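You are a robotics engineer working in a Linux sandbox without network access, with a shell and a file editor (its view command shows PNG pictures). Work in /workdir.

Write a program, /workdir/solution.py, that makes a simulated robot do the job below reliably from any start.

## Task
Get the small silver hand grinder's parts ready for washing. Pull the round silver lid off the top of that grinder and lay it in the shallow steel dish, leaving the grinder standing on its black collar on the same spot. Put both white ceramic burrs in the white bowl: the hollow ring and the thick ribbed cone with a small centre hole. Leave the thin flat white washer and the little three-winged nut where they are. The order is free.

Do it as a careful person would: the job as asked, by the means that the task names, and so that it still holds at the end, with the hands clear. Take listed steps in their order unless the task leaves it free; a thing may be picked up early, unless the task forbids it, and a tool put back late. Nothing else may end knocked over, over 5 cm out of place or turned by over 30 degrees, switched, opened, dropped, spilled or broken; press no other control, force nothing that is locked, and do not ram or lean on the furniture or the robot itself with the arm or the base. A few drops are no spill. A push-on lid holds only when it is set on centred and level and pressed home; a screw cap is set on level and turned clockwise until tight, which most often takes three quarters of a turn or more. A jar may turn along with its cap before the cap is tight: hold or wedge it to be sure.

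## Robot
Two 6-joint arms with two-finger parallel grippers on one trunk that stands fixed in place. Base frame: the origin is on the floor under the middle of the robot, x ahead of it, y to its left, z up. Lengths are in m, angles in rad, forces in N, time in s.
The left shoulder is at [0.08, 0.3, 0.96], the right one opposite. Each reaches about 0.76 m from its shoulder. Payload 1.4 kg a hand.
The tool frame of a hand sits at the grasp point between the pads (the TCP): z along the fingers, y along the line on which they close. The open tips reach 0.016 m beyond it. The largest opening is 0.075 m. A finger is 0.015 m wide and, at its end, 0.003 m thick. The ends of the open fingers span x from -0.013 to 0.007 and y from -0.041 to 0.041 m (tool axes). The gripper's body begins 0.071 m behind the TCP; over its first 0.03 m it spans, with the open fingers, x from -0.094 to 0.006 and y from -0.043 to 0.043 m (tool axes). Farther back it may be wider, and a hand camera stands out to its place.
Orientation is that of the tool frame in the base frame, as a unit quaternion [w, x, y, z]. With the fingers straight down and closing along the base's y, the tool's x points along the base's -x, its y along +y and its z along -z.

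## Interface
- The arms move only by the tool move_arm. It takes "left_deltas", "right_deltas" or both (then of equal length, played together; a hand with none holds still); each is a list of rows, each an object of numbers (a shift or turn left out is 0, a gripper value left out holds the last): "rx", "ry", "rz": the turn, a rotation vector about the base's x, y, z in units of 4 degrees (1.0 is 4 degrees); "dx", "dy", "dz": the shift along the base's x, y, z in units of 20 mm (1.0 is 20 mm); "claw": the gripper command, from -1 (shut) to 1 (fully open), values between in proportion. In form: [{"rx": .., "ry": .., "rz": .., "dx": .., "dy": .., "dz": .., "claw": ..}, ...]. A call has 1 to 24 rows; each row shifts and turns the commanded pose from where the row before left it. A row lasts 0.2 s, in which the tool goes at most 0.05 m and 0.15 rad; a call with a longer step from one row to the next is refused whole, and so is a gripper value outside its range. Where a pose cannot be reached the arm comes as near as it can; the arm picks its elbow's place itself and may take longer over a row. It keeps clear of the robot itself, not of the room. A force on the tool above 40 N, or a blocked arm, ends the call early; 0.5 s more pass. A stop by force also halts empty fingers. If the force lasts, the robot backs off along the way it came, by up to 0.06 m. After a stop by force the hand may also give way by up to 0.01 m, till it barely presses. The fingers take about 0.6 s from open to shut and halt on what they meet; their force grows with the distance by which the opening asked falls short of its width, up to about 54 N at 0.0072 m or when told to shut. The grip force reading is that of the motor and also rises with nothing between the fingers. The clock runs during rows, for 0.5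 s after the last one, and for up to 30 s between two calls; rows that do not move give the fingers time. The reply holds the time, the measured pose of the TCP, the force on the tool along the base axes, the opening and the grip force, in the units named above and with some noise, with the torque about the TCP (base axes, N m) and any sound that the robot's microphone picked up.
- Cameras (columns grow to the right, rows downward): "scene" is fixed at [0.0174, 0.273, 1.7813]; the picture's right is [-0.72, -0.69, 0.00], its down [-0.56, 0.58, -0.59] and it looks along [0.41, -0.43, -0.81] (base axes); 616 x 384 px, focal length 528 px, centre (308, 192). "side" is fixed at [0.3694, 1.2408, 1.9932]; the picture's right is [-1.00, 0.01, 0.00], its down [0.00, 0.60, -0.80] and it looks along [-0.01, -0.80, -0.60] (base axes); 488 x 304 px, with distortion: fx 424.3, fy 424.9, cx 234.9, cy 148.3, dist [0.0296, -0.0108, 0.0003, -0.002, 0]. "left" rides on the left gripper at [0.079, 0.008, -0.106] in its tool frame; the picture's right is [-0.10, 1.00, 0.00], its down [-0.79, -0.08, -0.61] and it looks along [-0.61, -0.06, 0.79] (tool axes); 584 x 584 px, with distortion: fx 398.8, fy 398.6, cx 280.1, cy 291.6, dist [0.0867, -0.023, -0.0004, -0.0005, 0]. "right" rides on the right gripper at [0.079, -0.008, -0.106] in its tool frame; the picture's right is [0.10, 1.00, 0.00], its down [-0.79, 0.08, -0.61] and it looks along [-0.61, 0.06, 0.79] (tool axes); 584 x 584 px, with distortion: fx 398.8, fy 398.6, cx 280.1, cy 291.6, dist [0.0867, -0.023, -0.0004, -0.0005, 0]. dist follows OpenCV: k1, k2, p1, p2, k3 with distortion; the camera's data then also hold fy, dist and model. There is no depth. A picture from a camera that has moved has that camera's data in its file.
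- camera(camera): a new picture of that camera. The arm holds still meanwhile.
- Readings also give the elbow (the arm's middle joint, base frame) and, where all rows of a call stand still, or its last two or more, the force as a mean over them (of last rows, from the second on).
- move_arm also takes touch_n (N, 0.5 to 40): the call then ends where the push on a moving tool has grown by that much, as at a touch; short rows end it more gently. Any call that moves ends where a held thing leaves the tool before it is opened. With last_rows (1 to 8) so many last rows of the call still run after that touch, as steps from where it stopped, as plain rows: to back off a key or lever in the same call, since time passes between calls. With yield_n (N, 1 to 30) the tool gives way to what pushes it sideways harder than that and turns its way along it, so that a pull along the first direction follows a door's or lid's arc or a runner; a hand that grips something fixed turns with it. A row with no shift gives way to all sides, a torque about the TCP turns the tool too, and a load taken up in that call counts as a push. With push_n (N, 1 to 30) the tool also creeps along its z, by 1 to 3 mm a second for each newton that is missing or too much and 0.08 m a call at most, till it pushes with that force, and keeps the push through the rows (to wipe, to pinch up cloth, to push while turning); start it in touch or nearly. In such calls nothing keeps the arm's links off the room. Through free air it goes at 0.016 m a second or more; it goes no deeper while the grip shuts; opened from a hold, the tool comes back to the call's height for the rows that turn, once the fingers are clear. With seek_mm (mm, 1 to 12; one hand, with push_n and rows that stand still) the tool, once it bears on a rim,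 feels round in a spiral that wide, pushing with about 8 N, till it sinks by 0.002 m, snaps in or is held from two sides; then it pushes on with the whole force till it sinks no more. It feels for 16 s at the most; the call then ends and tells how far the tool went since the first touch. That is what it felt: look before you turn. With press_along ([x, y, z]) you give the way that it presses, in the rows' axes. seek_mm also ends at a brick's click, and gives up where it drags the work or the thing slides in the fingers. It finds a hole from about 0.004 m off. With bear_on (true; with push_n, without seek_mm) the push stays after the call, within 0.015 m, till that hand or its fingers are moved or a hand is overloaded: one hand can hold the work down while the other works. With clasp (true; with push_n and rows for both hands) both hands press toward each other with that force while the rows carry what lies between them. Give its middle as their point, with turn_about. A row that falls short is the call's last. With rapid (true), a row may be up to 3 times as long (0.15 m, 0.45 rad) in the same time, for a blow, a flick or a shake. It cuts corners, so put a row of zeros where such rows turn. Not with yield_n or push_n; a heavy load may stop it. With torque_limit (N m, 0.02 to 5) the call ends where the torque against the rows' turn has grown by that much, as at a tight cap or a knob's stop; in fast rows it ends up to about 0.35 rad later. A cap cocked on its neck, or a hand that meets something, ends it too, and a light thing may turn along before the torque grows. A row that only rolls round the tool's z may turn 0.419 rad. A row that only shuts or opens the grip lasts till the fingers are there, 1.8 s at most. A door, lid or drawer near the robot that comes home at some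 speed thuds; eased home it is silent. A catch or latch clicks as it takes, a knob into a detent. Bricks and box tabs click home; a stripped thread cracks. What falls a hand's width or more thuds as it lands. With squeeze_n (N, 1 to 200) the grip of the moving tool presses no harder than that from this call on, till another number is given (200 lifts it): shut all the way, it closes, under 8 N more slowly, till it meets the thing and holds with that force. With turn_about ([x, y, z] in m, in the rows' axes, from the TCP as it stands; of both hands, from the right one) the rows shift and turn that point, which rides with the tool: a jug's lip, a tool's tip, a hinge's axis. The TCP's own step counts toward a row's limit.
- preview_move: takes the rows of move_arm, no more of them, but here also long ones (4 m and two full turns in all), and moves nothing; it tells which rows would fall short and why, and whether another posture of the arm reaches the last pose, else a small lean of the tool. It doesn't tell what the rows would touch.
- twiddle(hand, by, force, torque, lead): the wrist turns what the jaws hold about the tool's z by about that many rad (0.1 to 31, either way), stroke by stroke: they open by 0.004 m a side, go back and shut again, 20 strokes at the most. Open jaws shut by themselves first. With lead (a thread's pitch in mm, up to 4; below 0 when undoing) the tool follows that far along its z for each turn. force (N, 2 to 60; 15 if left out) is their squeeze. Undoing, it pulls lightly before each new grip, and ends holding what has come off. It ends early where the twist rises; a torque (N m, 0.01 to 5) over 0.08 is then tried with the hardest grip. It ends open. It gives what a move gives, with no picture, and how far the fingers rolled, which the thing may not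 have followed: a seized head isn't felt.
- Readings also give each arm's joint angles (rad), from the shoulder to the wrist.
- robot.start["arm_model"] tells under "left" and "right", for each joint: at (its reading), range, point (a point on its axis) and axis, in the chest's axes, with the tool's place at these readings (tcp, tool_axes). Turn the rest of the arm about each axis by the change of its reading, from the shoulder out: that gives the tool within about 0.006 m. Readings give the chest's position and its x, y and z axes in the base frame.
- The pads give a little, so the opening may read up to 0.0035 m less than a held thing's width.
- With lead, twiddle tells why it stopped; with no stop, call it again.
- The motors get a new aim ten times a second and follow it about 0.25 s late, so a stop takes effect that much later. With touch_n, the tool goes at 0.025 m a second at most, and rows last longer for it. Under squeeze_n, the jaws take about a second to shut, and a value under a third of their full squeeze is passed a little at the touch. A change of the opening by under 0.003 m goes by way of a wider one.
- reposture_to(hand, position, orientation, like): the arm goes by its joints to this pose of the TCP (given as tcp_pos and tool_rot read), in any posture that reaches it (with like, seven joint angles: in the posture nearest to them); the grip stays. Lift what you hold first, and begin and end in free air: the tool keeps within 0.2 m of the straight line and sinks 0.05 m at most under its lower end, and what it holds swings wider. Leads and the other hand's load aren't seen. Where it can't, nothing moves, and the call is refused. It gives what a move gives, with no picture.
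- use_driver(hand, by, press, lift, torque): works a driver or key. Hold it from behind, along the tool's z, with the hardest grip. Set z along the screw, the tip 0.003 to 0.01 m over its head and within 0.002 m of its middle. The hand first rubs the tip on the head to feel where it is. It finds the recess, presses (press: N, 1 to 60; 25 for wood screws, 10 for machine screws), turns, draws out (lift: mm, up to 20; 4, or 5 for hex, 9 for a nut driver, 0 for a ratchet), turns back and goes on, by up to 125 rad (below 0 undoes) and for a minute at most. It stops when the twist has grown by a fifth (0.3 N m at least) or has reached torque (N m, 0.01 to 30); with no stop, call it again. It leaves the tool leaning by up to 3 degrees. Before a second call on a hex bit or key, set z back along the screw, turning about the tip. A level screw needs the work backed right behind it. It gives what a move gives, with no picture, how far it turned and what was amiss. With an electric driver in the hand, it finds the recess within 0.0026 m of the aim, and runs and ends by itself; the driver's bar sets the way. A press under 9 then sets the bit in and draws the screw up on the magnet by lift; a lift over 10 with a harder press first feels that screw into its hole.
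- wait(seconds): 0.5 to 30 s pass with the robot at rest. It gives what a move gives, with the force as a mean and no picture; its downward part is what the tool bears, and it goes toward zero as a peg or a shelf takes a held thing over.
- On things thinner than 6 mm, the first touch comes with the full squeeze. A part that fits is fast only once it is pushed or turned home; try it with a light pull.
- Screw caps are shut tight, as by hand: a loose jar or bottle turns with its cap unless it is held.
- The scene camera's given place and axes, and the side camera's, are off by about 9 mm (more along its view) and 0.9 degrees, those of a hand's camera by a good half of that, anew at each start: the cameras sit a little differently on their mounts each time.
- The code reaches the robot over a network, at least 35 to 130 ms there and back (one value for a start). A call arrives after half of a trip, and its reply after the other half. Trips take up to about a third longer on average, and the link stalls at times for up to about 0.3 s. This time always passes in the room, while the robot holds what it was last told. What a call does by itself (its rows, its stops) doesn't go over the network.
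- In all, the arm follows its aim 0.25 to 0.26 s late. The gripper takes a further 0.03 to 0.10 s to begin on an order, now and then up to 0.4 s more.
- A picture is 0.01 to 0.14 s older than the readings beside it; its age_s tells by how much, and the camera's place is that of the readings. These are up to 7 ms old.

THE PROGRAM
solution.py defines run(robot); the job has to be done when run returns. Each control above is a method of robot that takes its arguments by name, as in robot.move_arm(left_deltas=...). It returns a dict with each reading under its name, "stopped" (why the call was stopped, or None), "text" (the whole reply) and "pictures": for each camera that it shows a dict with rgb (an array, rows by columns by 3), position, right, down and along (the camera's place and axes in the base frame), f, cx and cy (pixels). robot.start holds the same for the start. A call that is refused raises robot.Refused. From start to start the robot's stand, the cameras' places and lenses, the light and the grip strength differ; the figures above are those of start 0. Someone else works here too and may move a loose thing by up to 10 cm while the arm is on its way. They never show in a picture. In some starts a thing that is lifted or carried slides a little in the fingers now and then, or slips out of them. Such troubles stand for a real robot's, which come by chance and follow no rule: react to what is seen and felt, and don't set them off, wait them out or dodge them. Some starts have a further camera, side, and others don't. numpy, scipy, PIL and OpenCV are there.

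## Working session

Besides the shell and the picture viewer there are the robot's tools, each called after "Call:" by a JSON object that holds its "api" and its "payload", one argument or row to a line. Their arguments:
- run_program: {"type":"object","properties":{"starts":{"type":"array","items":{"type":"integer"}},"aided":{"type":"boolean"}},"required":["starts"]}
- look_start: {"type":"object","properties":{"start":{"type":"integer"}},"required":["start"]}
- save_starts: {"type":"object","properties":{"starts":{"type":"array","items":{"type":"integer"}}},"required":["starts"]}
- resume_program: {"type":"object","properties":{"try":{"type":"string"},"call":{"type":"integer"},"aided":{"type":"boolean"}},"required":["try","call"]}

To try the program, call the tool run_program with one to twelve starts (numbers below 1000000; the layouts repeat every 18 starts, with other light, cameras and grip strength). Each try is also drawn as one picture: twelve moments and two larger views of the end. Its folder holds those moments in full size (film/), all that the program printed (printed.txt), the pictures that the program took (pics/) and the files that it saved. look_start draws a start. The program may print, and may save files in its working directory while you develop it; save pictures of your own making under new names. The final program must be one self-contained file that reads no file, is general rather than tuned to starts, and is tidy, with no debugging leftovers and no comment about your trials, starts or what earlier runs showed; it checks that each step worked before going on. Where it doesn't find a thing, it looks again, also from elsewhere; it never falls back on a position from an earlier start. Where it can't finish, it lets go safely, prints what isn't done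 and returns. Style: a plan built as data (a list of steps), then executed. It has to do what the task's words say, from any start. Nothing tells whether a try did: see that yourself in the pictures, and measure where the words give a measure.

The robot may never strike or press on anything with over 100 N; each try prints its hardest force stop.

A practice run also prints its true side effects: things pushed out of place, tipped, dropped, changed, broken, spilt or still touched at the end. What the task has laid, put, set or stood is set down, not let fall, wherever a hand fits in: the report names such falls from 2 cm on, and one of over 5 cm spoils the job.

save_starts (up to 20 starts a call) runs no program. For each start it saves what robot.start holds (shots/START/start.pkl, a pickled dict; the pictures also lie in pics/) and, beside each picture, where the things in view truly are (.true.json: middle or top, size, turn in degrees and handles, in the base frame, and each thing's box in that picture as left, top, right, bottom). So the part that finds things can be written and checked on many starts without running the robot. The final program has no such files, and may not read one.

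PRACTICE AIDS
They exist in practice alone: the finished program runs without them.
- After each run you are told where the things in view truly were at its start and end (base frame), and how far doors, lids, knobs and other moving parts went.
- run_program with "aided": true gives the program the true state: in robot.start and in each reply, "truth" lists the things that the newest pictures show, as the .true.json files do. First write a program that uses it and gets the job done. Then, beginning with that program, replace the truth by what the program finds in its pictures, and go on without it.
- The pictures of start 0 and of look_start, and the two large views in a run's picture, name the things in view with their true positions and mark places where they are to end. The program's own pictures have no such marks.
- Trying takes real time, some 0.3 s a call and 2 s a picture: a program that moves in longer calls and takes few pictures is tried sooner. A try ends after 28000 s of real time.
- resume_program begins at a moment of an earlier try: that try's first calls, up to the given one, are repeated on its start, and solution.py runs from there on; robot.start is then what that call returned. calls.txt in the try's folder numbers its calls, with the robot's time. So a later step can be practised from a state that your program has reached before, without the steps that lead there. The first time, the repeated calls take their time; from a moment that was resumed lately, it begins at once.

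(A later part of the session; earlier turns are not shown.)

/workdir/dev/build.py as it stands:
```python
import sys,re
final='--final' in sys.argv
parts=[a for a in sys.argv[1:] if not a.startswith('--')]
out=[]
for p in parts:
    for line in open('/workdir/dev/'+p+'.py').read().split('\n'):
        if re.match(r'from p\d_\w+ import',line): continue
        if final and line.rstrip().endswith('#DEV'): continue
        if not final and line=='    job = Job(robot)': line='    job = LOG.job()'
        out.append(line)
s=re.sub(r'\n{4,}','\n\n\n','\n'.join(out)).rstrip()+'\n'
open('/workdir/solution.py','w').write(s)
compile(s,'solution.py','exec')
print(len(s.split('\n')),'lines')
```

```bash
cd /workdir/dev; cp /workdir/solution.py dev_solution_043.py; python3 build.py --final p1_vision p2_world p3_arm p4_job; cd ..; python3 -m pyflakes solution.py 2>&1 | head; grep -n "open(\|LOG\|DEV\|truth\|pickle\|print(" solution.py; sed -n 1,330p solution.py
```

```text
1528 lines
python3.13: No module named pyflakes
1511:            print(f'Trouble: {trouble}.')
1525:            print(f'Not done: {step.words}.')
1527:        print(f'Not confirmed: that the {name} is where it belongs.')
"""Gets the parts of a small hand grinder ready for washing: both burrs into the bowl, the lid into the dish.

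The things are found by fitting their round outlines to the pictures of the hand cameras. The same fits tell how far each
hand is from where its motors read it. The steps are listed in PLAN, at the end of the file."""
from collections import namedtuple
from itertools import combinations, product

import cv2
import numpy as np
from scipy.ndimage import map_coordinates
from scipy.sparse import coo_matrix
from scipy.sparse.csgraph import dijkstra
from scipy.spatial import ConvexHull, QhullError, cKDTree
from scipy.spatial.transform import Rotation

MM = 1e-3
DEG = np.pi / 180
UP = np.array([0.0, 0.0, 1.0])
TABLE = 0.90            # nominal height; every picture measures the hand's own height above it
TABLE_MIDDLE, TABLE_REACH = np.array([0.56, 0.0]), np.array([0.28, 0.45])    # the part of the table that is searched
RANGE = 0.78            # beyond this distance from the robot nothing is searched for
STRAY = 0.12            # how far a thing may have been moved unseen


def unit(vectors):
    return vectors / (np.linalg.norm(vectors, axis=-1, keepdims=True) + 1e-12)


def cross(a, b):
    return np.stack([a[..., i] * b[..., j] - a[..., j] * b[..., i] for i, j in ((1, 2), (2, 0), (0, 1))], -1)


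def turn(vectors):
    return Rotation.from_rotvec(np.array(vectors, float)).as_matrix()


def angle(matrices):
    return Rotation.from_matrix(matrices).as_rotvec()


def grid(*ranges):
    return [axis.ravel() for axis in np.meshgrid(*ranges)]


def robust_fit(residuals, x, mean, sigma, rounds):
    """Gauss-Newton with Cauchy weights and a Gaussian prior; residuals() takes a batch of parameter rows.
    Gives the fit and the information that the data hold about it."""
    for _ in range(rounds):
        batch = residuals(x + 1e-6 * np.eye(len(x) + 1, len(x), -1))
        r, slopes = batch[0], (batch[1:] - batch[0]) / 1e-6
        weighted = slopes / (1 + r * r)
        info = weighted @ slopes.T
        x = x - np.linalg.solve(info + np.diag(sigma ** -2.0), weighted @ r + (x - mean) / sigma ** 2)
    return x, info


class Shape:
    """A round thing. All is given as (radius, height) in mm: its side profile, the circles that show from above,
    those that show on its side, a spot that is pale and a spot that is clearly darker than that one.
    One that lies on its side has a tilt, and its middle is so high. One that is easily mistaken has a least score."""

    def __init__(self, profile, tops, bands, pale, dark=None, rough=0.0, wall=0, flanks=None, white=False, tilt=0, middle=None, least=0):
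        self.profile, self.wall, self.white, self.tilt, self.least = np.array(profile) * MM, wall * MM, white, tilt * DEG, least
        section, line = np.ones((200, 200), np.uint8), np.rint([(0, 0), *profile]).astype(np.int32)
        if wall:
            for inset in range(wall + 1):
                cv2.polylines(section, [np.minimum(line + [-inset, inset], line.max(0))], False, 0)
        else:
            cv2.fillPoly(section, [np.r_[line, line[-1:] * [0, 1]]], 0)
        self.field = cv2.distanceTransform(section, cv2.DIST_L2, 5) * MM
        self.radius, self.height = self.profile.max(0)
        self.middle = middle * MM if tilt else self.height / 2
        self.spots = np.array([pale, dark] if dark else [pale]) * MM
        r, z = self.profile.T

        def slope(height):
            return (np.interp(height + MM, z, r) - np.interp(height - MM, z, r)) / (2 * MM)

        parts = []
        for radius, height in np.reshape(tops, (-1, 2)) * MM:
            on_wall = radius > np.interp(height, z, r) - 1.5 * MM
            ways = np.linspace(0, 2 * np.pi, 28 if radius > 0.008 else 8, endpoint=False)
            parts.append([(radius, height, 0, way, 0, 1, on_wall, 0) for way in ways])
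        for radius, height in np.reshape(bands, (-1, 2)) * MM:
            parts.append([(radius, height, slope(height), way, 0, 0, 1, rough * MM) for way in np.linspace(-1.15, 1.15, 10)])
        heights = np.linspace(0.25, 0.85, int(np.clip(5 * self.height / self.radius, 4, 14))) * self.height
        for side, flank in product((-1, 1), [np.linspace(*span, 8) * MM for span in flanks] if flanks is not None else [heights]):
            parts.append([(np.interp(h, z, r), h, slope(h), 0, side, 0, 1, rough * MM) for h in flank])
        self.samples = np.vstack(parts).astype(np.float32).T
        self.part = np.repeat(np.eye(len(parts), dtype=np.float32), [len(part) for part in parts], 0)

    def distance(self, points):
        """From the thing, for points counted from its foot."""
        rows, columns = (np.clip(v / MM + 0.5, 0, 199).astype(np.intp) for v in (points[..., 2], np.hypot(points[..., 0], points[..., 1])))
        return self.field[rows, columns]

    @staticmethod
    def frame(foot, axis):
        """The camera's height over the foot, its distance from the axis, and the level ways to and across it."""
        rise = -(foot * axis).sum(-1, keepdims=True)
        level = -foot - rise * axis
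        away = np.linalg.norm(level, axis=-1, keepdims=True) + 1e-6
        return rise, away, level / away, cross(axis, level / away)

    def outline(self, foot, axis):
        """Edge points, their tangents and whether they show, for things at foot (camera axes)."""
        r, z, slope, way, side, on_top, on_wall, _ = self.samples
        rise, away, ahead, across = self.frame(foot, axis)
        ahead, across, axis = ahead[..., None, :], across[..., None, :], axis[..., None, :]
        limit = (r + slope * (rise - z)) / away
        cos = np.where(side != 0, np.clip(limit, -1, 1), np.cos(way))
        sin = np.where(side != 0, side * np.sqrt(1 - cos * cos), np.sin(way))
        radial = cos[..., None] * ahead + sin[..., None] * across
        points = foot[..., None, :] + r[:, None] * radial + z[:, None] * axis
        tangents = np.where(side[:, None] != 0, axis + slope[:, None] * radial,
                            cos[..., None] * across - sin[..., None] * ahead)
        from_above = (on_top > 0) & (rise - z > np.where(on_wall > 0, 0, 0.2) * away)
        shows = np.where(side != 0, np.abs(limit) < 0.95, from_above | ((on_wall > 0) & (cos > limit + 0.05)))
        return points, tangents, shows

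    def solid(self, foot, axis):
        """Points all over the thing's side."""
        ahead, across = self.frame(foot, axis)[2:]
        ways = np.linspace(0, 2 * np.pi, 24, endpoint=False)[:, None]
        return np.vstack([foot + r * (np.cos(ways) * ahead + np.sin(ways) * across) + z * axis for r, z in self.profile])

    def merit(self, hits, shows, in_sight):
        """Geometric mean over the outline's parts, so that every part has to be there."""
        count = shows @ self.part
        hidden = 0.25 * (shows & ~in_sight)
        found = (hits * (shows & in_sight) + 0.35 * hidden) @ self.part / (((shows & in_sight) + hidden) @ self.part + 1e-6)
        weight = np.sqrt(count)
        return np.exp((weight * np.log(found + 0.2)).sum(-1) / (weight.sum(-1) + 1e-6)) - 0.2

    def rough_merit(self, view, feet, axis, slack):
        points, tangents, shows = self.outline(feet.astype(np.float32), axis.astype(np.float32))
        edge, free = view.rough_edges(points, tangents, slack)
        return self.merit(edge, shows, free)


SHAPES = {
    'bowl': Shape([(22, 0), (30, 7), (36, 14.6), (39.5, 21.6), (43.3, 35.7), (46, 49.7), (48.1, 58.3)],
                  [(48.1, 58.1)], [], (0, 57), wall=3, white=True),
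    'grinder': Shape([(17, 0), (23.3, 20), (23.3, 106.3)], [(23.2, 106), (5.4, 105.8)],
                     [(23.3, 23), (23.3, 98.7)], (14, 106.3), (21, 15), 0.3),
    'dish': Shape([(37, 0), (50, 22.4)], [(50, 22.3)], [(38.5, 3)], (0, 20), rough=0.7, wall=1, flanks=[]),
    'cup': Shape([(23.3, 0), (23.3, 52)], [(22.6, 52)], [(23.2, 0.4)], (0, 52), rough=0.2, flanks=[], least=0.62),
    'ring': Shape([(19, 0), (19, 14.5)], [(19, 14.4), (14.6, 14.6)], [(18.9, -0.3)], (16.8, 14.5), (0, 14.5), white=True),
    'cone': Shape([(8, 0), (10.5, 7.5), (14, 14.5), (14, 16)], [(14.1, 15.5), (3, 14.9)], [], (8, 15.5), (10, 7), 1.0, white=True),
    'washer': Shape([(11.5, 0), (11.5, 3)], [(11.5, 2.7), (3.1, 2.8)], [(11.3, 0)], (8, 3), white=True),
    'lid': Shape([(20, 0), (20, 5.6), (23.5, 5.7), (23.5, 13.4)], [(23.2, 13), (5.4, 12.8)], [(23.5, 5.7)], (14, 13.4)),
}
FLIPPED_CONE = [(14, 0), (14, 1), (10.5, 8), (7.5, 16)], [(3, 16)], [(14, 0)], (11, 7)
POSTURES = {    # how else a thing may look after a fall
    'cone': [Shape(*FLIPPED_CONE, rough=1, white=True), Shape(*FLIPPED_CONE, rough=1, white=True, tilt=110, middle=10.5),
             Shape([(7.5, 0), (10.5, 7.5), (14, 15), (14, 16)], [(14.1, 15.5)], [(7, 0)], (5, 12), rough=1, white=True, tilt=70, middle=10.5)],
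    'lid': [Shape([(23.5, 0), (23.5, 7.7), (20, 7.8), (20, 13.4)], [(23.3, 7.7), (20, 13.4)], [(23.5, 0)], (22, 7.7), flanks=[])],
}
# What tells a thing in a vessel: the radii (mm) of an evenly pale circle and of darker ones, and for what share of the way round.
Mark = namedtuple('Mark', 'pale dark share contrast')
MARKS = {'ring': Mark(16.8, (12.5, 21), 0.3, 0.08), 'cone': Mark(5.7, (0, 1), 1, 0.3), 'lid': Mark(10, (0, 2), 1, 0.4)}
HELD_GRINDER = Shape([(20, 0), (21.7, 6), (21.7, 22.4), (23.3, 22.5), (23.3, 98.3)], [],
                     [(21.7, 7), (23.3, 23), (23.3, 85.6), (23.3, 87.9), (23.3, 98.3)], (23, 35), (21, 15), flanks=[(10, 20), (26, 42)])
NECK = Shape([(23.3, 0), (23.3, 106.3)], [], [(23.3, 85.6), (23.3, 87.9), (23.3, 98.5), (23.4, 106)], (23.3, 102),
             flanks=[(62, 84), (88, 105)])
LID_EDGE = Shape([(23.5, 0), (23.5, 106.3)], [], [(23.5, 106.3)], (0, 0), flanks=[])
OPEN_GRINDER = Shape([(17, 0), (23.3, 20), (23.3, 98.5)], [(22.5, 98.5)], [(23.3, 23), (23.3, 86.8)], (23, 70), (12, 98.5), 0.5)


class View:
    """One picture: its lens, its edges and the part that the fingers hide."""

    def __init__(self, picture):
        self.rgb = picture['rgb']
        self.focal = np.array([picture['f'], picture.get('fy', picture['f'])], np.float32)
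        self.centre = np.array([picture['cx'], picture['cy']], np.float32) - 0.5
        self.dist = [float(k) for k in picture.get('dist', (0, 0, 0, 0, 0))]
        self.place = np.array(picture['position'], float)
        self.axes = Rotation.from_matrix(np.c_[picture['right'], picture['down'], picture['along']]).as_matrix()
        image = cv2.GaussianBlur(self.rgb.astype(np.float32), (0, 0), 0.8)
        self.light = image.mean(2)
        warmth = image[..., 0] - image[..., 2]
        self.hue = warmth / (self.light + 10)
        self.wood = self.hue > 0.3
        self.dim = 0.5 * np.median(self.light[self.wood]) if self.wood.any() else 0
        self.pale = ((warmth < 0.5 * self.light + 5) & (self.light > 30)).astype(np.uint8)
        level = (cv2.GaussianBlur(self.light, (0, 0), 5) + 25)[..., None]
        gx, gy = (cv2.Sobel(np.dstack([self.light, warmth]), -1, *d, scale=1 / 8) / level for d in ((1, 0), (0, 1)))
        self.tensor = np.stack([(gx * gx).sum(2), (gx * gy).sum(2), (gy * gy).sum(2)])
        self.free = np.pad(np.ones(np.subtract(self.light.shape, 6), np.uint8), 3)
        self.spreads = {}

    def pixels(self, points):
        k1, k2, p1, p2 = self.dist[:4]
        depth = np.maximum(points[..., 2], 0.005)
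        x, y = points[..., 0] / depth, points[..., 1] / depth
        r2 = np.minimum(x * x + y * y, 2)
        gain = 1 + k1 * r2 + k2 * r2 * r2 + 2 * (p1 * y + p2 * x)
        return np.stack([x * gain + p2 * r2, y * gain + p1 * r2], -1) * self.focal + self.centre

    def index(self, uv):
        rows, columns = self.free.shape
        return (np.clip(uv[..., 1] + 0.5, 0, rows - 1).astype(np.intp),
                np.clip(uv[..., 0] + 0.5, 0, columns - 1).astype(np.intp))

    def hide(self, points, margin=3):
        hull = cv2.convexHull(np.clip(self.pixels(points), -9999, 9999).astype(np.int32))
        cv2.fillConvexPoly(self.free, hull, 0)
        cv2.polylines(self.free, [hull], True, 0, 2 * margin)

    @staticmethod
    def contrast(tensor, nx, ny):
        """How much stronger the picture changes along a normal than across it."""
        along = tensor[0] * nx * nx + 2 * tensor[1] * nx * ny + tensor[2] * ny * ny
        return np.sqrt(np.maximum(along, 0)) - np.sqrt(np.maximum(tensor[0] + tensor[2] - along, 0))

    def rough_edges(self, points, tangents, slack):
        """Edge strength, 0 to 1, within slack pixels of each model edge, and whether that place is in sight."""
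        if 0 not in self.spreads:
            self.spreads[0] = [(np.clip(self.contrast(self.tensor, float(np.cos(a)), float(np.sin(a))) / 0.04, 0, 1)
                                * 255).astype(np.uint8) for a in np.arange(8) * np.pi / 8]
        if -slack not in self.spreads:
            disc = cv2.getStructuringElement(cv2.MORPH_ELLIPSE, (2 * slack + 1,) * 2)
            self.spreads[-slack] = np.stack([cv2.blur(cv2.dilate(m, disc), (slack | 1,) * 2) for m in self.spreads[0]])
        normals = cross(points, tangents)
        way = np.rint(np.arctan2(normals[..., 1], normals[..., 0]) * (8 / np.pi)).astype(np.intp) % 8
        at = self.index(self.pixels(points))
        return self.spreads[-slack][(way, *at)] / np.float32(255), self.free[at] > 0

    def snap(self, points, tangents, reach):
        """The nearest clear edge along each model edge's normal: its pixel, the normal and its clearness."""
        uv, normals = self.pixels(points), unit(cross(points, tangents)[:, :2])
        steps = np.arange(-np.max(reach), np.max(reach) + 0.01, 0.5)
        line = uv[:, None] + steps[:, None] * normals[:, None]
        tensor = [map_coordinates(t, (line[..., 1], line[..., 0]), order=1) for t in self.tensor]
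        edge = self.contrast(tensor, normals[:, :1], normals[:, 1:])
        peak = (edge[:, 1:-1] >= edge[:, :-2]) & (edge[:, 1:-1] > edge[:, 2:])
        merit = peak * np.minimum(edge[:, 1:-1], 0.12) * np.exp(-(steps[1:-1] / np.reshape(reach, (-1, 1))) ** 2)
        best, each = merit.argmax(1) + 1, np.arange(len(uv))
        before, top, after = (edge[each, best + k] for k in (-1, 0, 1))
        found = merit.max(1) > 0.004
        offset = found * (steps[best] + 0.25 * (before - after) / np.minimum(before - 2 * top + after, -1e-9))
        return uv + offset[:, None] * normals, normals, found * np.clip(top / 0.03, 0, 1)


def shows_mark(view, middle, axis, mark):
    """Whether a mark is to be seen near the middle of a plane."""
    centres, ways = np.mgrid[-28:29, -28:29].reshape(2, -1).T, np.linspace(0, 2 * np.pi, 48, endpoint=False)
    circles = np.multiply.outer([mark.pale, *mark.dark], np.c_[np.cos(ways), np.sin(ways)])
    spots = (centres[np.hypot(*centres.T) < 28, None] + circles[:, None]) * MM
    at = view.index(view.pixels(middle + spots @ np.linalg.svd(axis[None])[2][1:]))
    pale, *dark = np.where(view.free[at], np.log(view.light[at] + 10), np.nan)
    contrast = np.nan_to_num(pale - np.max(dark, 0) - 2 * np.abs(pale - np.roll(pale, 3, 1)))
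    return np.quantile(contrast, 1 - mark.share, axis=1).max() > mark.contrast


class Sighting:
    """A shape fitted to a view: where its foot is and how its axis points, in the camera's axes."""

    def __init__(self, view, shape, foot, up):
        self.view, self.shape, self.up = view, shape, up
        self.tilts = np.linalg.svd(up[None])[2][1:]
        x = np.r_[foot + up * shape.height / 2, 0, 0]
        mean, sigma = x.copy(), np.repeat([0.03, (12 if shape.tilt else 4) * DEG], [3, 2])
        scale = view.focal[0] / np.linalg.norm(x[:3])
        self.size, rough = scale * shape.radius, scale * shape.samples[-1]

        def misses(x):
            return ((view.pixels(shape.outline(*self.pose(x))[0]) - uv) * normals).sum(-1)

        for reach in 2 + self.size * np.array([0.16, 0.08, 0.03, 0.01]):
            points, tangents, self.shows = shape.outline(*self.pose(x))
            self.at = view.index(view.pixels(points))
            uv, normals, clear = view.snap(points, tangents, reach + rough)
            weight = self.in_sight() * clear / (0.3 * reach + rough)
            x, info = robust_fit(lambda x: misses(x) * weight, x, mean, sigma, 2)
        self.x, (self.foot, self.axis) = x, self.pose(x)
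        distance = np.linalg.norm(x[:3])
        sight = np.r_[x[:3], 0, 0] * ((0.06 if shape.tilt else 0.008) + 0.4 / self.size)
        self.cov = (3 * np.linalg.inv(info + np.diag((4 * sigma) ** -2.0)) + np.outer(sight, sight)
                    + np.diag(np.array([0.003 * distance] * 3 + [DEG] * 2) ** 2))
        self.hits = clear * np.exp(-(misses(x) / (0.8 + 0.012 * self.size + 1.5 * rough)) ** 2)
        spots = self.foot + shape.spots @ [shape.frame(self.foot, self.axis)[2], self.axis]
        self.spots = view.index(view.pixels(spots))

    def match(self, model):
        """Refines the fit by laying the shading across each edge on that of a like sighting.
        What one fit gets wrong, the other then gets wrong alike."""
        def shading(fit, half):
            points, tangents, _ = fit.shape.outline(fit.foot, fit.axis)
            uv, normals = fit.view.pixels(points), unit(cross(points, tangents)[:, :2])
            line = uv[:, None] + np.arange(-half, half + 0.01, 0.25)[:, None] * normals[:, None]
            return uv, normals, np.diff(map_coordinates(np.log(fit.view.light + 10), (line[..., 1], line[..., 0]), order=2))

        wanted = shading(model, 6)[2]
        for reach in (8, 2):
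            uv, normals, seen = shading(self, 6 + reach)
            likeness = (unit(np.lib.stride_tricks.sliding_window_view(seen, wanted.shape[1], 1)) * unit(wanted)[:, None]).sum(-1)
            uv += (likeness.argmax(1)[:, None] * 0.25 - reach) * normals
            weight = np.clip(5 * likeness.max(1) - 3.5, 0, 1) * np.clip(np.abs(wanted).max(1) / 0.02, 0, 1) / (0.2 * reach)
            self.x = robust_fit(lambda x: ((self.view.pixels(self.shape.outline(*self.pose(x))[0]) - uv) * normals).sum(-1) * weight,
                                self.x, self.x, np.repeat([0.005, 4 * DEG], [3, 2]), 4)[0]
            self.foot, self.axis = self.pose(self.x)
        return self

    def pose(self, x):
        axis = unit(self.up + x[..., 3:] @ self.tilts)
        return x[..., :3] - axis * self.shape.height / 2, axis

    def miss(self, foot, axis):
        tilts = self.x[3:] if self.shape.tilt else self.tilts @ axis / (self.up @ axis)
        return np.r_[foot + axis * self.shape.middle, tilts] - self.x

    def in_sight(self):
        return self.shows & (self.view.free[self.at] > 0)

    def standout(self):
        """The share of the outline that has something paler inside than outside."""
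        view, middle = self.view, self.view.pixels(self.x[:3])
        rim = view.pixels(self.shape.solid(self.foot, self.axis)) - middle
        rim = rim[ConvexHull(rim).vertices]
        inner, outer = (view.index(middle + share * rim) for share in (0.8, 1.2))
        return ((view.hue[outer] - view.hue[inner] > 0.12) + 0.6 * (view.free[outer] == 0)).clip(0, 1).mean()

    def score(self):
        """0 to 1: how well the edges and the shading that are still in sight bear the fit out."""
        view, in_sight = self.view, self.in_sight()
        free, light = view.free[self.spots], view.light[self.spots]
        unshaded = len(light) > 1 and free.all() and light[1] > 0.8 * light[0]
        dull = self.shape.white and free[0] and light[0] < view.dim
```

Call:
{"api": "run_program", "payload": {
  "starts": [101,102,103,104,105,106,107,108,109,110,111,112]
}}

```text
start 101: the program ran to its end; ended at 276 s after 169 calls; force stops 0; side effects: none; picture: runs/044_start101/film.png
truly, at the start (base frame, m): small coffee grinder middle [0.63, -0.07, 0.961], turned 90.0 degrees; small grinder cone burr middle [0.64, 0.05, 0.908], turned 90.0 degrees; white cupping bowl middle [0.53, 0.03, 0.929], turned 90.0 degrees; small grinder ring burr middle [0.6, 0.13, 0.907], turned 90.0 degrees; small grinder catch cup middle [0.515, -0.296, 0.926], turned 90.0 degrees; steel parts dish middle [0.56, -0.19, 0.912], turned 90.0 degrees; dark roast jar middle [0.5, -0.64, 0.947], turned 90.0 degrees; coffee press middle [0.54, 0.63, 0.986], turned 110.0 degrees; dark roast jar lid middle [0.5, -0.64, 0.996], turned 90.0 degrees; small grinder lid middle [0.63, -0.07, 1.0], turned 90.0 degrees; plunger middle [0.549, 0.605, 1.023], turned 110.0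 degrees
truly, at the end (base frame, m): small coffee grinder middle [0.63, -0.07, 0.961], turned 88.0 degrees; small grinder cone burr middle [0.532, 0.029, 0.915], turned 120.0 degrees; white cupping bowl middle [0.53, 0.03, 0.929], turned 90.0 degrees; small grinder ring burr middle [0.532, 0.03, 0.914], turned 78.0 degrees; small grinder catch cup middle [0.515, -0.296, 0.926], turned 90.0 degrees; small grinder lid middle [0.563, -0.191, 0.913], turned -57.0 degrees; steel parts dish middle [0.56, -0.19, 0.912], turned 90.0 degrees; plunger middle [0.549, 0.605, 1.023], turned 110.0 degrees
truly, parts that move: small grinder crank knob turns from 0 (shut) to 360 (open) degrees: -0 at the start, -0 to -0 on the way, -0 at the end; small grinder shaft turns from 0 (shut) to 360 (open) degrees: -0 at the start, -0.1 to -0 on the way, -0.1 at the end; tall grinder crank knob turns from 0 (shut) to 360 (open) degrees: 0 at the start, 0 to 0 on the way, 0 at the end

start 102: the program ran to its end; ended at 289 s after 170 calls; force stops 0; side effects: none; picture: runs/044_start102/film.png
truly, at the start (base frame, m): small coffee grinder middle [0.58, -0.07, 0.961], turned 90.0 degrees; small grinder cone burr middle [0.59, 0.05, 0.908], turned 90.0 degrees; white cupping bowl middle [0.48, 0.03, 0.929], turned 90.0 degrees; small grinder ring burr middle [0.55, 0.13, 0.907], turned 90.0 degrees; small grinder catch cup middle [0.465, -0.296, 0.926], turned 90.0 degrees; steel parts dish middle [0.51, -0.19, 0.912], turned 90.0 degrees; dark roast jar middle [0.45, -0.64, 0.947], turned 90.0 degrees; small grinder lid middle [0.58, -0.07, 1.0], turned 90.0 degrees; coffee press middle [0.49, 0.63, 0.986], turned 110.0 degrees; dark roast jar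 lid middle [0.45, -0.64, 0.996], turned 90.0 degrees; plunger middle [0.499, 0.605, 1.023], turned 110.0 degrees
truly, at the end (base frame, m): small coffee grinder middle [0.581, -0.07, 0.961], turned 89.0 degrees; small grinder cone burr middle [0.479, 0.031, 0.915], turned 128.0 degrees; white cupping bowl middle [0.48, 0.03, 0.929], turned 90.0 degrees; small grinder ring burr middle [0.478, 0.031, 0.914], turned 70.0 degrees; small grinder catch cup middle [0.465, -0.296, 0.926], turned 90.0 degrees; small grinder lid middle [0.512, -0.19, 0.913], turned -56.0 degrees; steel parts dish middle [0.51, -0.19, 0.912], turned 90.0 degrees; plunger middle [0.499, 0.605, 1.023], turned 110.0 degrees; coffee press middle [0.49, 0.63, 0.986], turned 110.0 degrees; dark roast jar lid middle [0.45, -0.64, 0.996], turned 90.0 degrees
truly, parts that move: small grinder crank knob turns from 0 (shut) to 360 (open) degrees: -0 at the start, -0 to -0 on the way, -0 at the end; small grinder shaft turns from 0 (shut) to 360 (open) degrees: -0 at the start, -0 to 0.2 on the way, -0 at the end; tall grinder crank knob turns from 0 (shut) to 360 (open) degrees: 0 at the start, 0 to 0 on the way, 0 at the end

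start 103: the program ran to its end; ended at 305 s after 187 calls; force stops 0; side effects: none; picture: runs/044_start103/film.png
truly, at the start (base frame, m): small coffee grinder middle [0.63, -0.07, 0.961], turned 90.0 degrees; small grinder cone burr middle [0.64, 0.05, 0.908], turned 90.0 degrees; white cupping bowl middle [0.53, 0.03, 0.929], turned 90.0 degrees; small grinder ring burr middle [0.6, 0.13, 0.907], turned 90.0 degrees; small grinder catch cup middle [0.515, -0.296, 0.926], turned 90.0 degrees; steel parts dish middle [0.56, -0.19, 0.912], turned 90.0 degrees; dark roast jar middle [0.5, -0.64, 0.947], turned 90.0 degrees; coffee press middle [0.54, 0.63, 0.986], turned 110.0 degrees; dark roast jar lid middle [0.5, -0.64, 0.996], turned 90.0 degrees; small grinder lid middle [0.63, -0.07, 1.0], turned 90.0 degrees; plunger middle [0.549, 0.605, 1.023], turned 110.0 degrees
truly, at the end (base frame, m): small coffee grinder middle [0.63, -0.069, 0.961], turned 90.0 degrees; small grinder cone burr middle [0.533, 0.027, 0.915], turned 118.0 degrees; white cupping bowl middle [0.53, 0.03, 0.929], turned 90.0 degrees; small grinder ring burr middle [0.533, 0.027, 0.914], turned 77.0 degrees; small grinder catch cup middle [0.515, -0.296, 0.926], turned 90.0 degrees; small grinder lid middle [0.559, -0.191, 0.913], turned -56.0 degrees; steel parts dish middle [0.56, -0.19, 0.912], turned 90.0 degrees; plunger middle [0.549, 0.605, 1.023], turned 110.0 degrees
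truly, parts that move: small grinder crank knob turns from 0 (shut) to 360 (open) degrees: -0 at the start, -0 to -0 on the way, -0 at the end; small grinder shaft turns from 0 (shut) to 360 (open) degrees: -0 at the start, -0.2 to -0 on the way, -0.2 at the end; tall grinder crank knob turns from 0 (shut) to 360 (open) degrees: 0 at the start, 0 to 0 on the way, 0 at the end

start 104: the program ran to its end; ended at 287 s after 166 calls; force stops 0; side effects: none; picture: runs/044_start104/film.png
truly, at the start (base frame, m): small coffee grinder middle [0.58, -0.07, 0.961], turned 90.0 degrees; small grinder cone burr middle [0.59, 0.05, 0.908], turned 90.0 degrees; white cupping bowl middle [0.48, 0.03, 0.929], turned 90.0 degrees; small grinder ring burr middle [0.55, 0.13, 0.907], turned 90.0 degrees; small grinder catch cup middle [0.465, -0.296, 0.926], turned 90.0 degrees; steel parts dish middle [0.51, -0.19, 0.912], turned 90.0 degrees; small grinder lid middle [0.58, -0.07, 1.0], turned 90.0 degrees; coffee press middle [0.49, 0.63, 0.986], turned 110.0 degrees; dark roast jar lid middle [0.45, -0.64, 0.996], turned 90.0 degrees; plunger middle [0.499, 0.605, 1.023], turned 110.0 degrees
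truly, at the end (base frame, m): small coffee grinder middle [0.58, -0.067, 0.961], turned 88.0 degrees; small grinder cone burr middle [0.481, 0.03, 0.915], turned 122.0 degrees; white cupping bowl middle [0.48, 0.03, 0.929], turned 90.0 degrees; small grinder ring burr middle [0.48, 0.031, 0.914], turned 76.0 degrees; small grinder catch cup middle [0.465, -0.296, 0.926], turned 90.0 degrees; small grinder lid middle [0.513, -0.19, 0.913], turned -62.0 degrees; steel parts dish middle [0.51, -0.19, 0.912], turned 90.0 degrees; plunger middle [0.499, 0.605, 1.023], turned 110.0 degrees; dark roast jar lid middle [0.45, -0.64, 0.996], turned 90.0 degrees; coffee press middle [0.49, 0.63, 0.986], turned 110.0 degrees
truly, parts that move: small grinder crank knob turns from 0 (shut) to 360 (open) degrees: -0 at the start, -0 to -0 on the way, -0 at the end; small grinder shaft turns from 0 (shut) to 360 (open) degrees: -0 at the start, -0 to 0.3 on the way, 0.3 at the end; tall grinder crank knob turns from 0 (shut) to 360 (open) degrees: 0 at the start, 0 to 0 on the way, 0 at the end

start 105: the program ran to its end; ended at 278 s after 165 calls; force stops 0; side effects: none; picture: runs/044_start105/film.png
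truly, at the start (base frame, m): small coffee grinder middle [0.63, -0.07, 0.961], turned 90.0 degrees; small grinder cone burr middle [0.64, 0.05, 0.908], turned 90.0 degrees; white cupping bowl middle [0.53, 0.03, 0.929], turned 90.0 degrees; small grinder ring burr middle [0.6, 0.13, 0.907], turned 90.0 degrees; small grinder catch cup middle [0.515, -0.296, 0.926], turned 90.0 degrees; steel parts dish middle [0.56, -0.19, 0.912], turned 90.0 degrees; dark roast jar middle [0.5, -0.64, 0.947], turned 90.0 degrees; coffee press middle [0.54, 0.63, 0.986], turned 110.0 degrees; dark roast jar lid middle [0.5, -0.64, 0.996], turned 90.0 degrees; small grinder lid middle [0.63, -0.07, 1.0], turned 90.0 degrees; plunger middle [0.549, 0.605, 1.023], turned 110.0 degrees
truly, at the end (base frame, m): small coffee grinder middle [0.63, -0.07, 0.961], turned 90.0 degrees; small grinder cone burr middle [0.53, 0.03, 0.917], turned 112.0 degrees; white cupping bowl middle [0.53, 0.03, 0.929], turned 90.0 degrees; small grinder ring burr middle [0.528, 0.03, 0.914], turned 78.0 degrees; small grinder catch cup middle [0.515, -0.296, 0.926], turned 90.0 degrees; small grinder lid middle [0.562, -0.19, 0.913], turned -59.0 degrees; steel parts dish middle [0.56, -0.19, 0.912], turned 90.0 degrees; plunger middle [0.549, 0.605, 1.023], turned 110.0 degrees
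truly, parts that move: small grinder crank knob turns from 0 (shut) to 360 (open) degrees: -0 at the start, -0 to -0 on the way, -0 at the end; small grinder shaft turns from 0 (shut) to 360 (open) degrees: -0 at the start, -0 to 0.1 on the way, 0.1 at the end; tall grinder crank knob turns from 0 (shut) to 360 (open) degrees: 0 at the start, 0 to 0 on the way, 0 at the end

start 106: the program ran to its end; ended at 355 s after 214 calls; force stops 0; side effects: none; picture: runs/044_start106/film.png
truly, at the start (base frame, m): small coffee grinder middle [0.58, -0.07, 0.961], turned 90.0 degrees; small grinder cone burr middle [0.59, 0.05, 0.908], turned 90.0 degrees; white cupping bowl middle [0.48, 0.03, 0.929], turned 90.0 degrees; small grinder ring burr middle [0.55, 0.13, 0.907], turned 90.0 degrees; small grinder catch cup middle [0.465, -0.296, 0.926], turned 90.0 degrees; steel parts dish middle [0.51, -0.19, 0.912], turned 90.0 degrees; dark roast jar middle [0.45, -0.64, 0.947], turned 90.0 degrees; small grinder lid middle [0.58, -0.07, 1.0], turned 90.0 degrees; coffee press middle [0.49, 0.63, 0.986], turned 110.0 degrees; dark roast jar lid middle [0.45, -0.64, 0.996], turned 90.0 degrees; plunger middle [0.499, 0.605, 1.023], turned 110.0 degrees
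truly, at the end (base frame, m): small coffee grinder middle [0.567, -0.053, 0.958], turned 93.0 degrees; small grinder cone burr middle [0.481, 0.031, 0.915], turned 130.0 degrees; white cupping bowl middle [0.48, 0.03, 0.929], turned 90.0 degrees; small grinder ring burr middle [0.481, 0.031, 0.914], turned 78.0 degrees; small grinder catch cup middle [0.465, -0.296, 0.926], turned 90.0 degrees; small grinder lid middle [0.513, -0.19, 0.913], turned -66.0 degrees; steel parts dish middle [0.51, -0.19, 0.912], turned 90.0 degrees; plunger middle [0.499, 0.605, 1.023], turned 110.0 degrees; dark roast jar lid middle [0.45, -0.64, 0.996], turned 90.0 degrees; coffee press middle [0.49, 0.63, 0.986], turned 110.0 degrees
truly, parts that move: small grinder crank knob turns from 0 (shut) to 360 (open) degrees: -0 at the start, -0 to -0 on the way, -0 at the end; small grinder shaft turns from 0 (shut) to 360 (open) degrees: -0 at the start, -0.1 to 0.1 on the way, -0.1 at the end; tall grinder crank knob turns from 0 (shut) to 360 (open) degrees: 0 at the start, 0 to 0 on the way, 0 at the end
Not confirmed: that the grinder is where it belongs.

start 107: the program ran to its end; ended at 294 s after 174 calls; force stops 0; side effects: none; picture: runs/044_start107/film.png
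truly, at the start (base frame, m): small coffee grinder middle [0.58, -0.07, 0.961], turned 90.0 degrees; small grinder cone burr middle [0.59, 0.05, 0.908], turned 90.0 degrees; white cupping bowl middle [0.48, 0.03, 0.929], turned 90.0 degrees; small grinder ring burr middle [0.55, 0.13, 0.907], turned 90.0 degrees; small grinder catch cup middle [0.465, -0.296, 0.926], turned 90.0 degrees; steel parts dish middle [0.51, -0.19, 0.912], turned 90.0 degrees; dark roast jar middle [0.45, -0.64, 0.947], turned 90.0 degrees; small grinder lid middle [0.58, -0.07, 1.0], turned 90.0 degrees; coffee press middle [0.49, 0.63, 0.986], turned 110.0 degrees; dark roast jar lid middle [0.45, -0.64, 0.996], turned 90.0 degrees; plunger middle [0.499, 0.605, 1.023], turned 110.0 degrees
truly, at the end (base frame, m): small coffee grinder middle [0.579, -0.069, 0.961], turned 90.0 degrees; small grinder cone burr middle [0.477, 0.029, 0.915], turned 121.0 degrees; white cupping bowl middle [0.48, 0.031, 0.929], turned 92.0 degrees; small grinder ring burr middle [0.477, 0.028, 0.914], turned 78.0 degrees; small grinder catch cup middle [0.465, -0.296, 0.926], turned 90.0 degrees; small grinder lid middle [0.512, -0.187, 0.913], turned -56.0 degrees; steel parts dish middle [0.51, -0.19, 0.912], turned 90.0 degrees; plunger middle [0.499, 0.605, 1.023], turned 110.0 degrees; dark roast jar lid middle [0.45, -0.64, 0.996], turned 90.0 degrees; coffee press middle [0.49, 0.63, 0.986], turned 110.0 degrees
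truly, parts that move: small grinder crank knob turns from 0 (shut) to 360 (open) degrees: -0 at the start, -0 to -0 on the way, -0 at the end; small grinder shaft turns from 0 (shut) to 360 (open) degrees: -0 at the start, -0.5 to -0 on the way, -0.5 at the end; tall grinder crank knob turns from 0 (shut) to 360 (open) degrees: 0 at the start, 0 to 0 on the way, 0 at the end

start 108: the program ran to its end; ended at 258 s after 153 calls; force stops 0; side effects: none; picture: runs/044_start108/film.png
truly, at the start (base frame, m): small coffee grinder middle [0.53, -0.07, 0.961], turned 90.0 degrees; small grinder cone burr middle [0.54, 0.05, 0.908], turned 90.0 degrees; white cupping bowl middle [0.43, 0.03, 0.929], turned 90.0 degrees; small grinder ring burr middle [0.5, 0.13, 0.907], turned 90.0 degrees; dark roast jar lid middle [0.4, -0.64, 0.996], turned 90.0 degrees; small grinder catch cup middle [0.415, -0.296, 0.926], turned 90.0 degrees; dark roast jar middle [0.4, -0.64, 0.947], turned 90.0 degrees; plunger middle [0.449, 0.605, 1.023], turned 110.0 degrees; coffee press middle [0.44, 0.63, 0.986], turned 110.0 degrees; steel parts dish middle [0.46, -0.19, 0.912], turned 90.0 degrees; small grinder lid middle [0.53, -0.07, 1.0], turned 90.0 degrees
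truly, at the end (base frame, m): small coffee grinder middle [0.531, -0.07, 0.961], turned 90.0 degrees; small grinder cone burr middle [0.431, 0.031, 0.915], turned 126.0 degrees; white cupping bowl middle [0.43, 0.03, 0.929], turned 90.0 degrees; small grinder ring burr middle [0.43, 0.032, 0.914], turned 76.0 degrees; small grinder catch cup middle [0.415, -0.296, 0.926], turned 90.0 degrees; small grinder lid middle [0.464, -0.188, 0.913], turned 11.0 degrees; steel parts dish middle [0.46, -0.19, 0.912], turned 90.0 degrees; plunger middle [0.449, 0.605, 1.023], turned 110.0 degrees; coffee press middle [0.44, 0.63, 0.986], turned 110.0 degrees; dark roast jar lid middle [0.4, -0.64, 0.996], turned 90.0 degrees; small grinder click washer middle [0.675, 0.008, 0.902], turned 105.0 degrees; small grinder crank knob middle [0.748, -0.169, 0.923], turned to -0.0 degrees (shut 0.0, open 360.0); dark roast jar middle [0.4, -0.64, 0.947], turned 90.0 degrees
truly, parts that move: small grinder crank knob turns from 0 (shut) to 360 (open) degrees: -0 at the start, -0 to -0 on the way, -0 at the end; small grinder shaft turns from 0 (shut) to 360 (open) degrees: -0 at the start, -0.4 to -0 on the way, -0.4 at the end; tall grinder crank knob turns from 0 (shut) to 360 (open) degrees: 0 at the start, 0 to 0 on the way, 0 at the end

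start 109: the program ran to its end; ended at 275 s after 166 calls; force stops 0; side effects: none; picture: runs/044_start109/film.png
truly, at the start (base frame, m): small coffee grinder middle [0.63, -0.07, 0.961], turned 90.0 degrees; small grinder cone burr middle [0.64, 0.05, 0.908], turned 90.0 degrees; white cupping bowl middle [0.53, 0.03, 0.929], turned 90.0 degrees; small grinder ring burr middle [0.6, 0.13, 0.907], turned 90.0 degrees; small grinder catch cup middle [0.515, -0.296, 0.926], turned 90.0 degrees; steel parts dish middle [0.56, -0.19, 0.912], turned 90.0 degrees; dark roast jar middle [0.5, -0.64, 0.947], turned 90.0 degrees; dark roast jar lid middle [0.5, -0.64, 0.996], turned 90.0 degrees; coffee press middle [0.54, 0.63, 0.986], turned 110.0 degrees; small grinder lid middle [0.63, -0.07, 1.0], turned 90.0 degrees; plunger middle [0.549, 0.605, 1.023], turned 110.0 degrees
truly, at the end (base frame, m): small coffee grinder middle [0.628, -0.07, 0.961], turned 90.0 degrees; small grinder cone burr middle [0.531, 0.028, 0.915], turned 125.0 degrees; white cupping bowl middle [0.53, 0.03, 0.929], turned 90.0 degrees; small grinder ring burr middle [0.532, 0.027, 0.914], turned 77.0 degrees; small grinder catch cup middle [0.515, -0.296, 0.926], turned 90.0 degrees; small grinder lid middle [0.561, -0.187, 0.913], turned -56.0 degrees; steel parts dish middle [0.56, -0.19, 0.912], turned 90.0 degrees; plunger middle [0.549, 0.605, 1.023], turned 110.0 degrees; dark roast jar lid middle [0.5, -0.64, 0.996], turned 90.0 degrees
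truly, parts that move: small grinder crank knob turns from 0 (shut) to 360 (open) degrees: -0 at the start, -0 to -0 on the way, -0 at the end; small grinder shaft turns from 0 (shut) to 360 (open) degrees: -0 at the start, -0 to 0.1 on the way, 0.1 at the end; tall grinder crank knob turns from 0 (shut) to 360 (open) degrees: 0 at the start, 0 to 0 on the way, 0 at the end

start 110: the program ran to its end; ended at 298 s after 187 calls; force stops 0; side effects: none; picture: runs/044_start110/film.png
truly, at the start (base frame, m): small coffee grinder middle [0.58, -0.07, 0.961], turned 90.0 degrees; small grinder cone burr middle [0.59, 0.05, 0.908], turned 90.0 degrees; white cupping bowl middle [0.48, 0.03, 0.929], turned 90.0 degrees; small grinder ring burr middle [0.55, 0.13, 0.907], turned 90.0 degrees; small grinder catch cup middle [0.465, -0.296, 0.926], turned 90.0 degrees; steel parts dish middle [0.51, -0.19, 0.912], turned 90.0 degrees; dark roast jar middle [0.45, -0.64, 0.947], turned 90.0 degrees; small grinder lid middle [0.58, -0.07, 1.0], turned 90.0 degrees; coffee press middle [0.49, 0.63, 0.986], turned 110.0 degrees; dark roast jar lid middle [0.45, -0.64, 0.996], turned 90.0 degrees; plunger middle [0.499, 0.605, 1.023], turned 110.0 degrees
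truly, at the end (base frame, m): small coffee grinder middle [0.58, -0.069, 0.961], turned 90.0 degrees; small grinder cone burr middle [0.479, 0.03, 0.915], turned 123.0 degrees; white cupping bowl middle [0.48, 0.03, 0.929], turned 90.0 degrees; small grinder ring burr middle [0.48, 0.03, 0.914], turned 77.0 degrees; small grinder catch cup middle [0.465, -0.296, 0.926], turned 90.0 degrees; small grinder lid middle [0.511, -0.19, 0.913], turned -54.0 degrees; steel parts dish middle [0.51, -0.19, 0.912], turned 90.0 degrees; plunger middle [0.499, 0.605, 1.023], turned 110.0 degrees; dark roast jar lid middle [0.45, -0.64, 0.996], turned 90.0 degrees; coffee press middle [0.49, 0.63, 0.986], turned 110.0 degrees
truly, parts that move: small grinder crank knob turns from 0 (shut) to 360 (open) degrees: -0 at the start, -0 to -0 on the way, -0 at the end; small grinder shaft turns from 0 (shut) to 360 (open) degrees: -0 at the start, -0 to 0.2 on the way, 0.1 at the end; tall grinder crank knob turns from 0 (shut) to 360 (open) degrees: 0 at the start, 0 to 0 on the way, 0 at the end

start 111: the program ran to its end; ended at 242 s after 139 calls; force stops 0; side effects: none; picture: runs/044_start111/film.png
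truly, at the start (base frame, m): small coffee grinder middle [0.53, -0.07, 0.961], turned 90.0 degrees; small grinder cone burr middle [0.54, 0.05, 0.908], turned 90.0 degrees; white cupping bowl middle [0.43, 0.03, 0.929], turned 90.0 degrees; small grinder ring burr middle [0.5, 0.13, 0.907], turned 90.0 degrees; dark roast jar lid middle [0.4, -0.64, 0.996], turned 90.0 degrees; dark roast jar middle [0.4, -0.64, 0.947], turned 90.0 degrees; small grinder catch cup middle [0.415, -0.296, 0.926], turned 90.0 degrees; plunger middle [0.449, 0.605, 1.023], turned 110.0 degrees; coffee press middle [0.44, 0.63, 0.986], turned 110.0 degrees; light roast jar lid middle [0.44, -0.75, 0.996], turned 90.0 degrees; light roast jar middle [0.44, -0.75, 0.947], turned 90.0 degrees; steel parts dish middle [0.46, -0.19, 0.912], turned 90.0 degrees; small grinder lid middle [0.53, -0.07, 1.0], turned 90.0 degrees
truly, at the end (base frame, m): small coffee grinder middle [0.53, -0.07, 0.961], turned 90.0 degrees; small grinder cone burr middle [0.429, 0.031, 0.915], turned 77.0 degrees; white cupping bowl middle [0.43, 0.03, 0.929], turned 90.0 degrees; small grinder ring burr middle [0.43, 0.031, 0.914], turned 76.0 degrees; small grinder catch cup middle [0.415, -0.296, 0.926], turned 90.0 degrees; small grinder lid middle [0.461, -0.189, 0.913], turned 6.0 degrees; steel parts dish middle [0.46, -0.19, 0.912], turned 90.0 degrees; plunger middle [0.449, 0.605, 1.023], turned 110.0 degrees; coffee press middle [0.44, 0.63, 0.986], turned 110.0 degrees; dark roast jar lid middle [0.4, -0.64, 0.996], turned 90.0 degrees; small grinder crank knob middle [0.748, -0.169, 0.923], turned to -0.0 degrees (shut 0.0, open 360.0)
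truly, parts that move: small grinder crank knob turns from 0 (shut) to 360 (open) degrees: -0 at the start, -0 to -0 on the way, -0 at the end; small grinder shaft turns from 0 (shut) to 360 (open) degrees: -0 at the start, -0.1 to 0.1 on the way, 0.1 at the end; tall grinder crank knob turns from 0 (shut) to 360 (open) degrees: 0 at the start, 0 to 0 on the way, 0 at the end

start 112: the program ran to its end; ended at 300 s after 183 calls; force stops 0; side effects: none; picture: runs/044_start112/film.png
truly, at the start (base frame, m): small coffee grinder middle [0.63, -0.07, 0.961], turned 90.0 degrees; small grinder cone burr middle [0.64, 0.05, 0.908], turned 90.0 degrees; white cupping bowl middle [0.53, 0.03, 0.929], turned 90.0 degrees; small grinder ring burr middle [0.6, 0.13, 0.907], turned 90.0 degrees; small grinder catch cup middle [0.515, -0.296, 0.926], turned 90.0 degrees; steel parts dish middle [0.56, -0.19, 0.912], turned 90.0 degrees; dark roast jar middle [0.5, -0.64, 0.947], turned 90.0 degrees; coffee press middle [0.54, 0.63, 0.986], turned 110.0 degrees; dark roast jar lid middle [0.5, -0.64, 0.996], turned 90.0 degrees; small grinder lid middle [0.63, -0.07, 1.0], turned 90.0 degrees; plunger middle [0.549, 0.605, 1.023], turned 110.0 degrees
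truly, at the end (base frame, m): small coffee grinder middle [0.631, -0.07, 0.961], turned 90.0 degrees; small grinder cone burr middle [0.533, 0.029, 0.915], turned 119.0 degrees; white cupping bowl middle [0.53, 0.03, 0.929], turned 90.0 degrees; small grinder ring burr middle [0.534, 0.028, 0.914], turned 77.0 degrees; small grinder catch cup middle [0.515, -0.296, 0.926], turned 90.0 degrees; small grinder lid middle [0.563, -0.189, 0.913], turned -56.0 degrees; steel parts dish middle [0.56, -0.19, 0.912], turned 90.0 degrees; plunger middle [0.549, 0.605, 1.023], turned 110.0 degrees
truly, parts that move: small grinder crank knob turns from 0 (shut) to 360 (open) degrees: -0 at the start, -0 to -0 on the way, -0 at the end; small grinder shaft turns from 0 (shut) to 360 (open) degrees: -0 at the start, -0 to 0.1 on the way, -0 at the end
```

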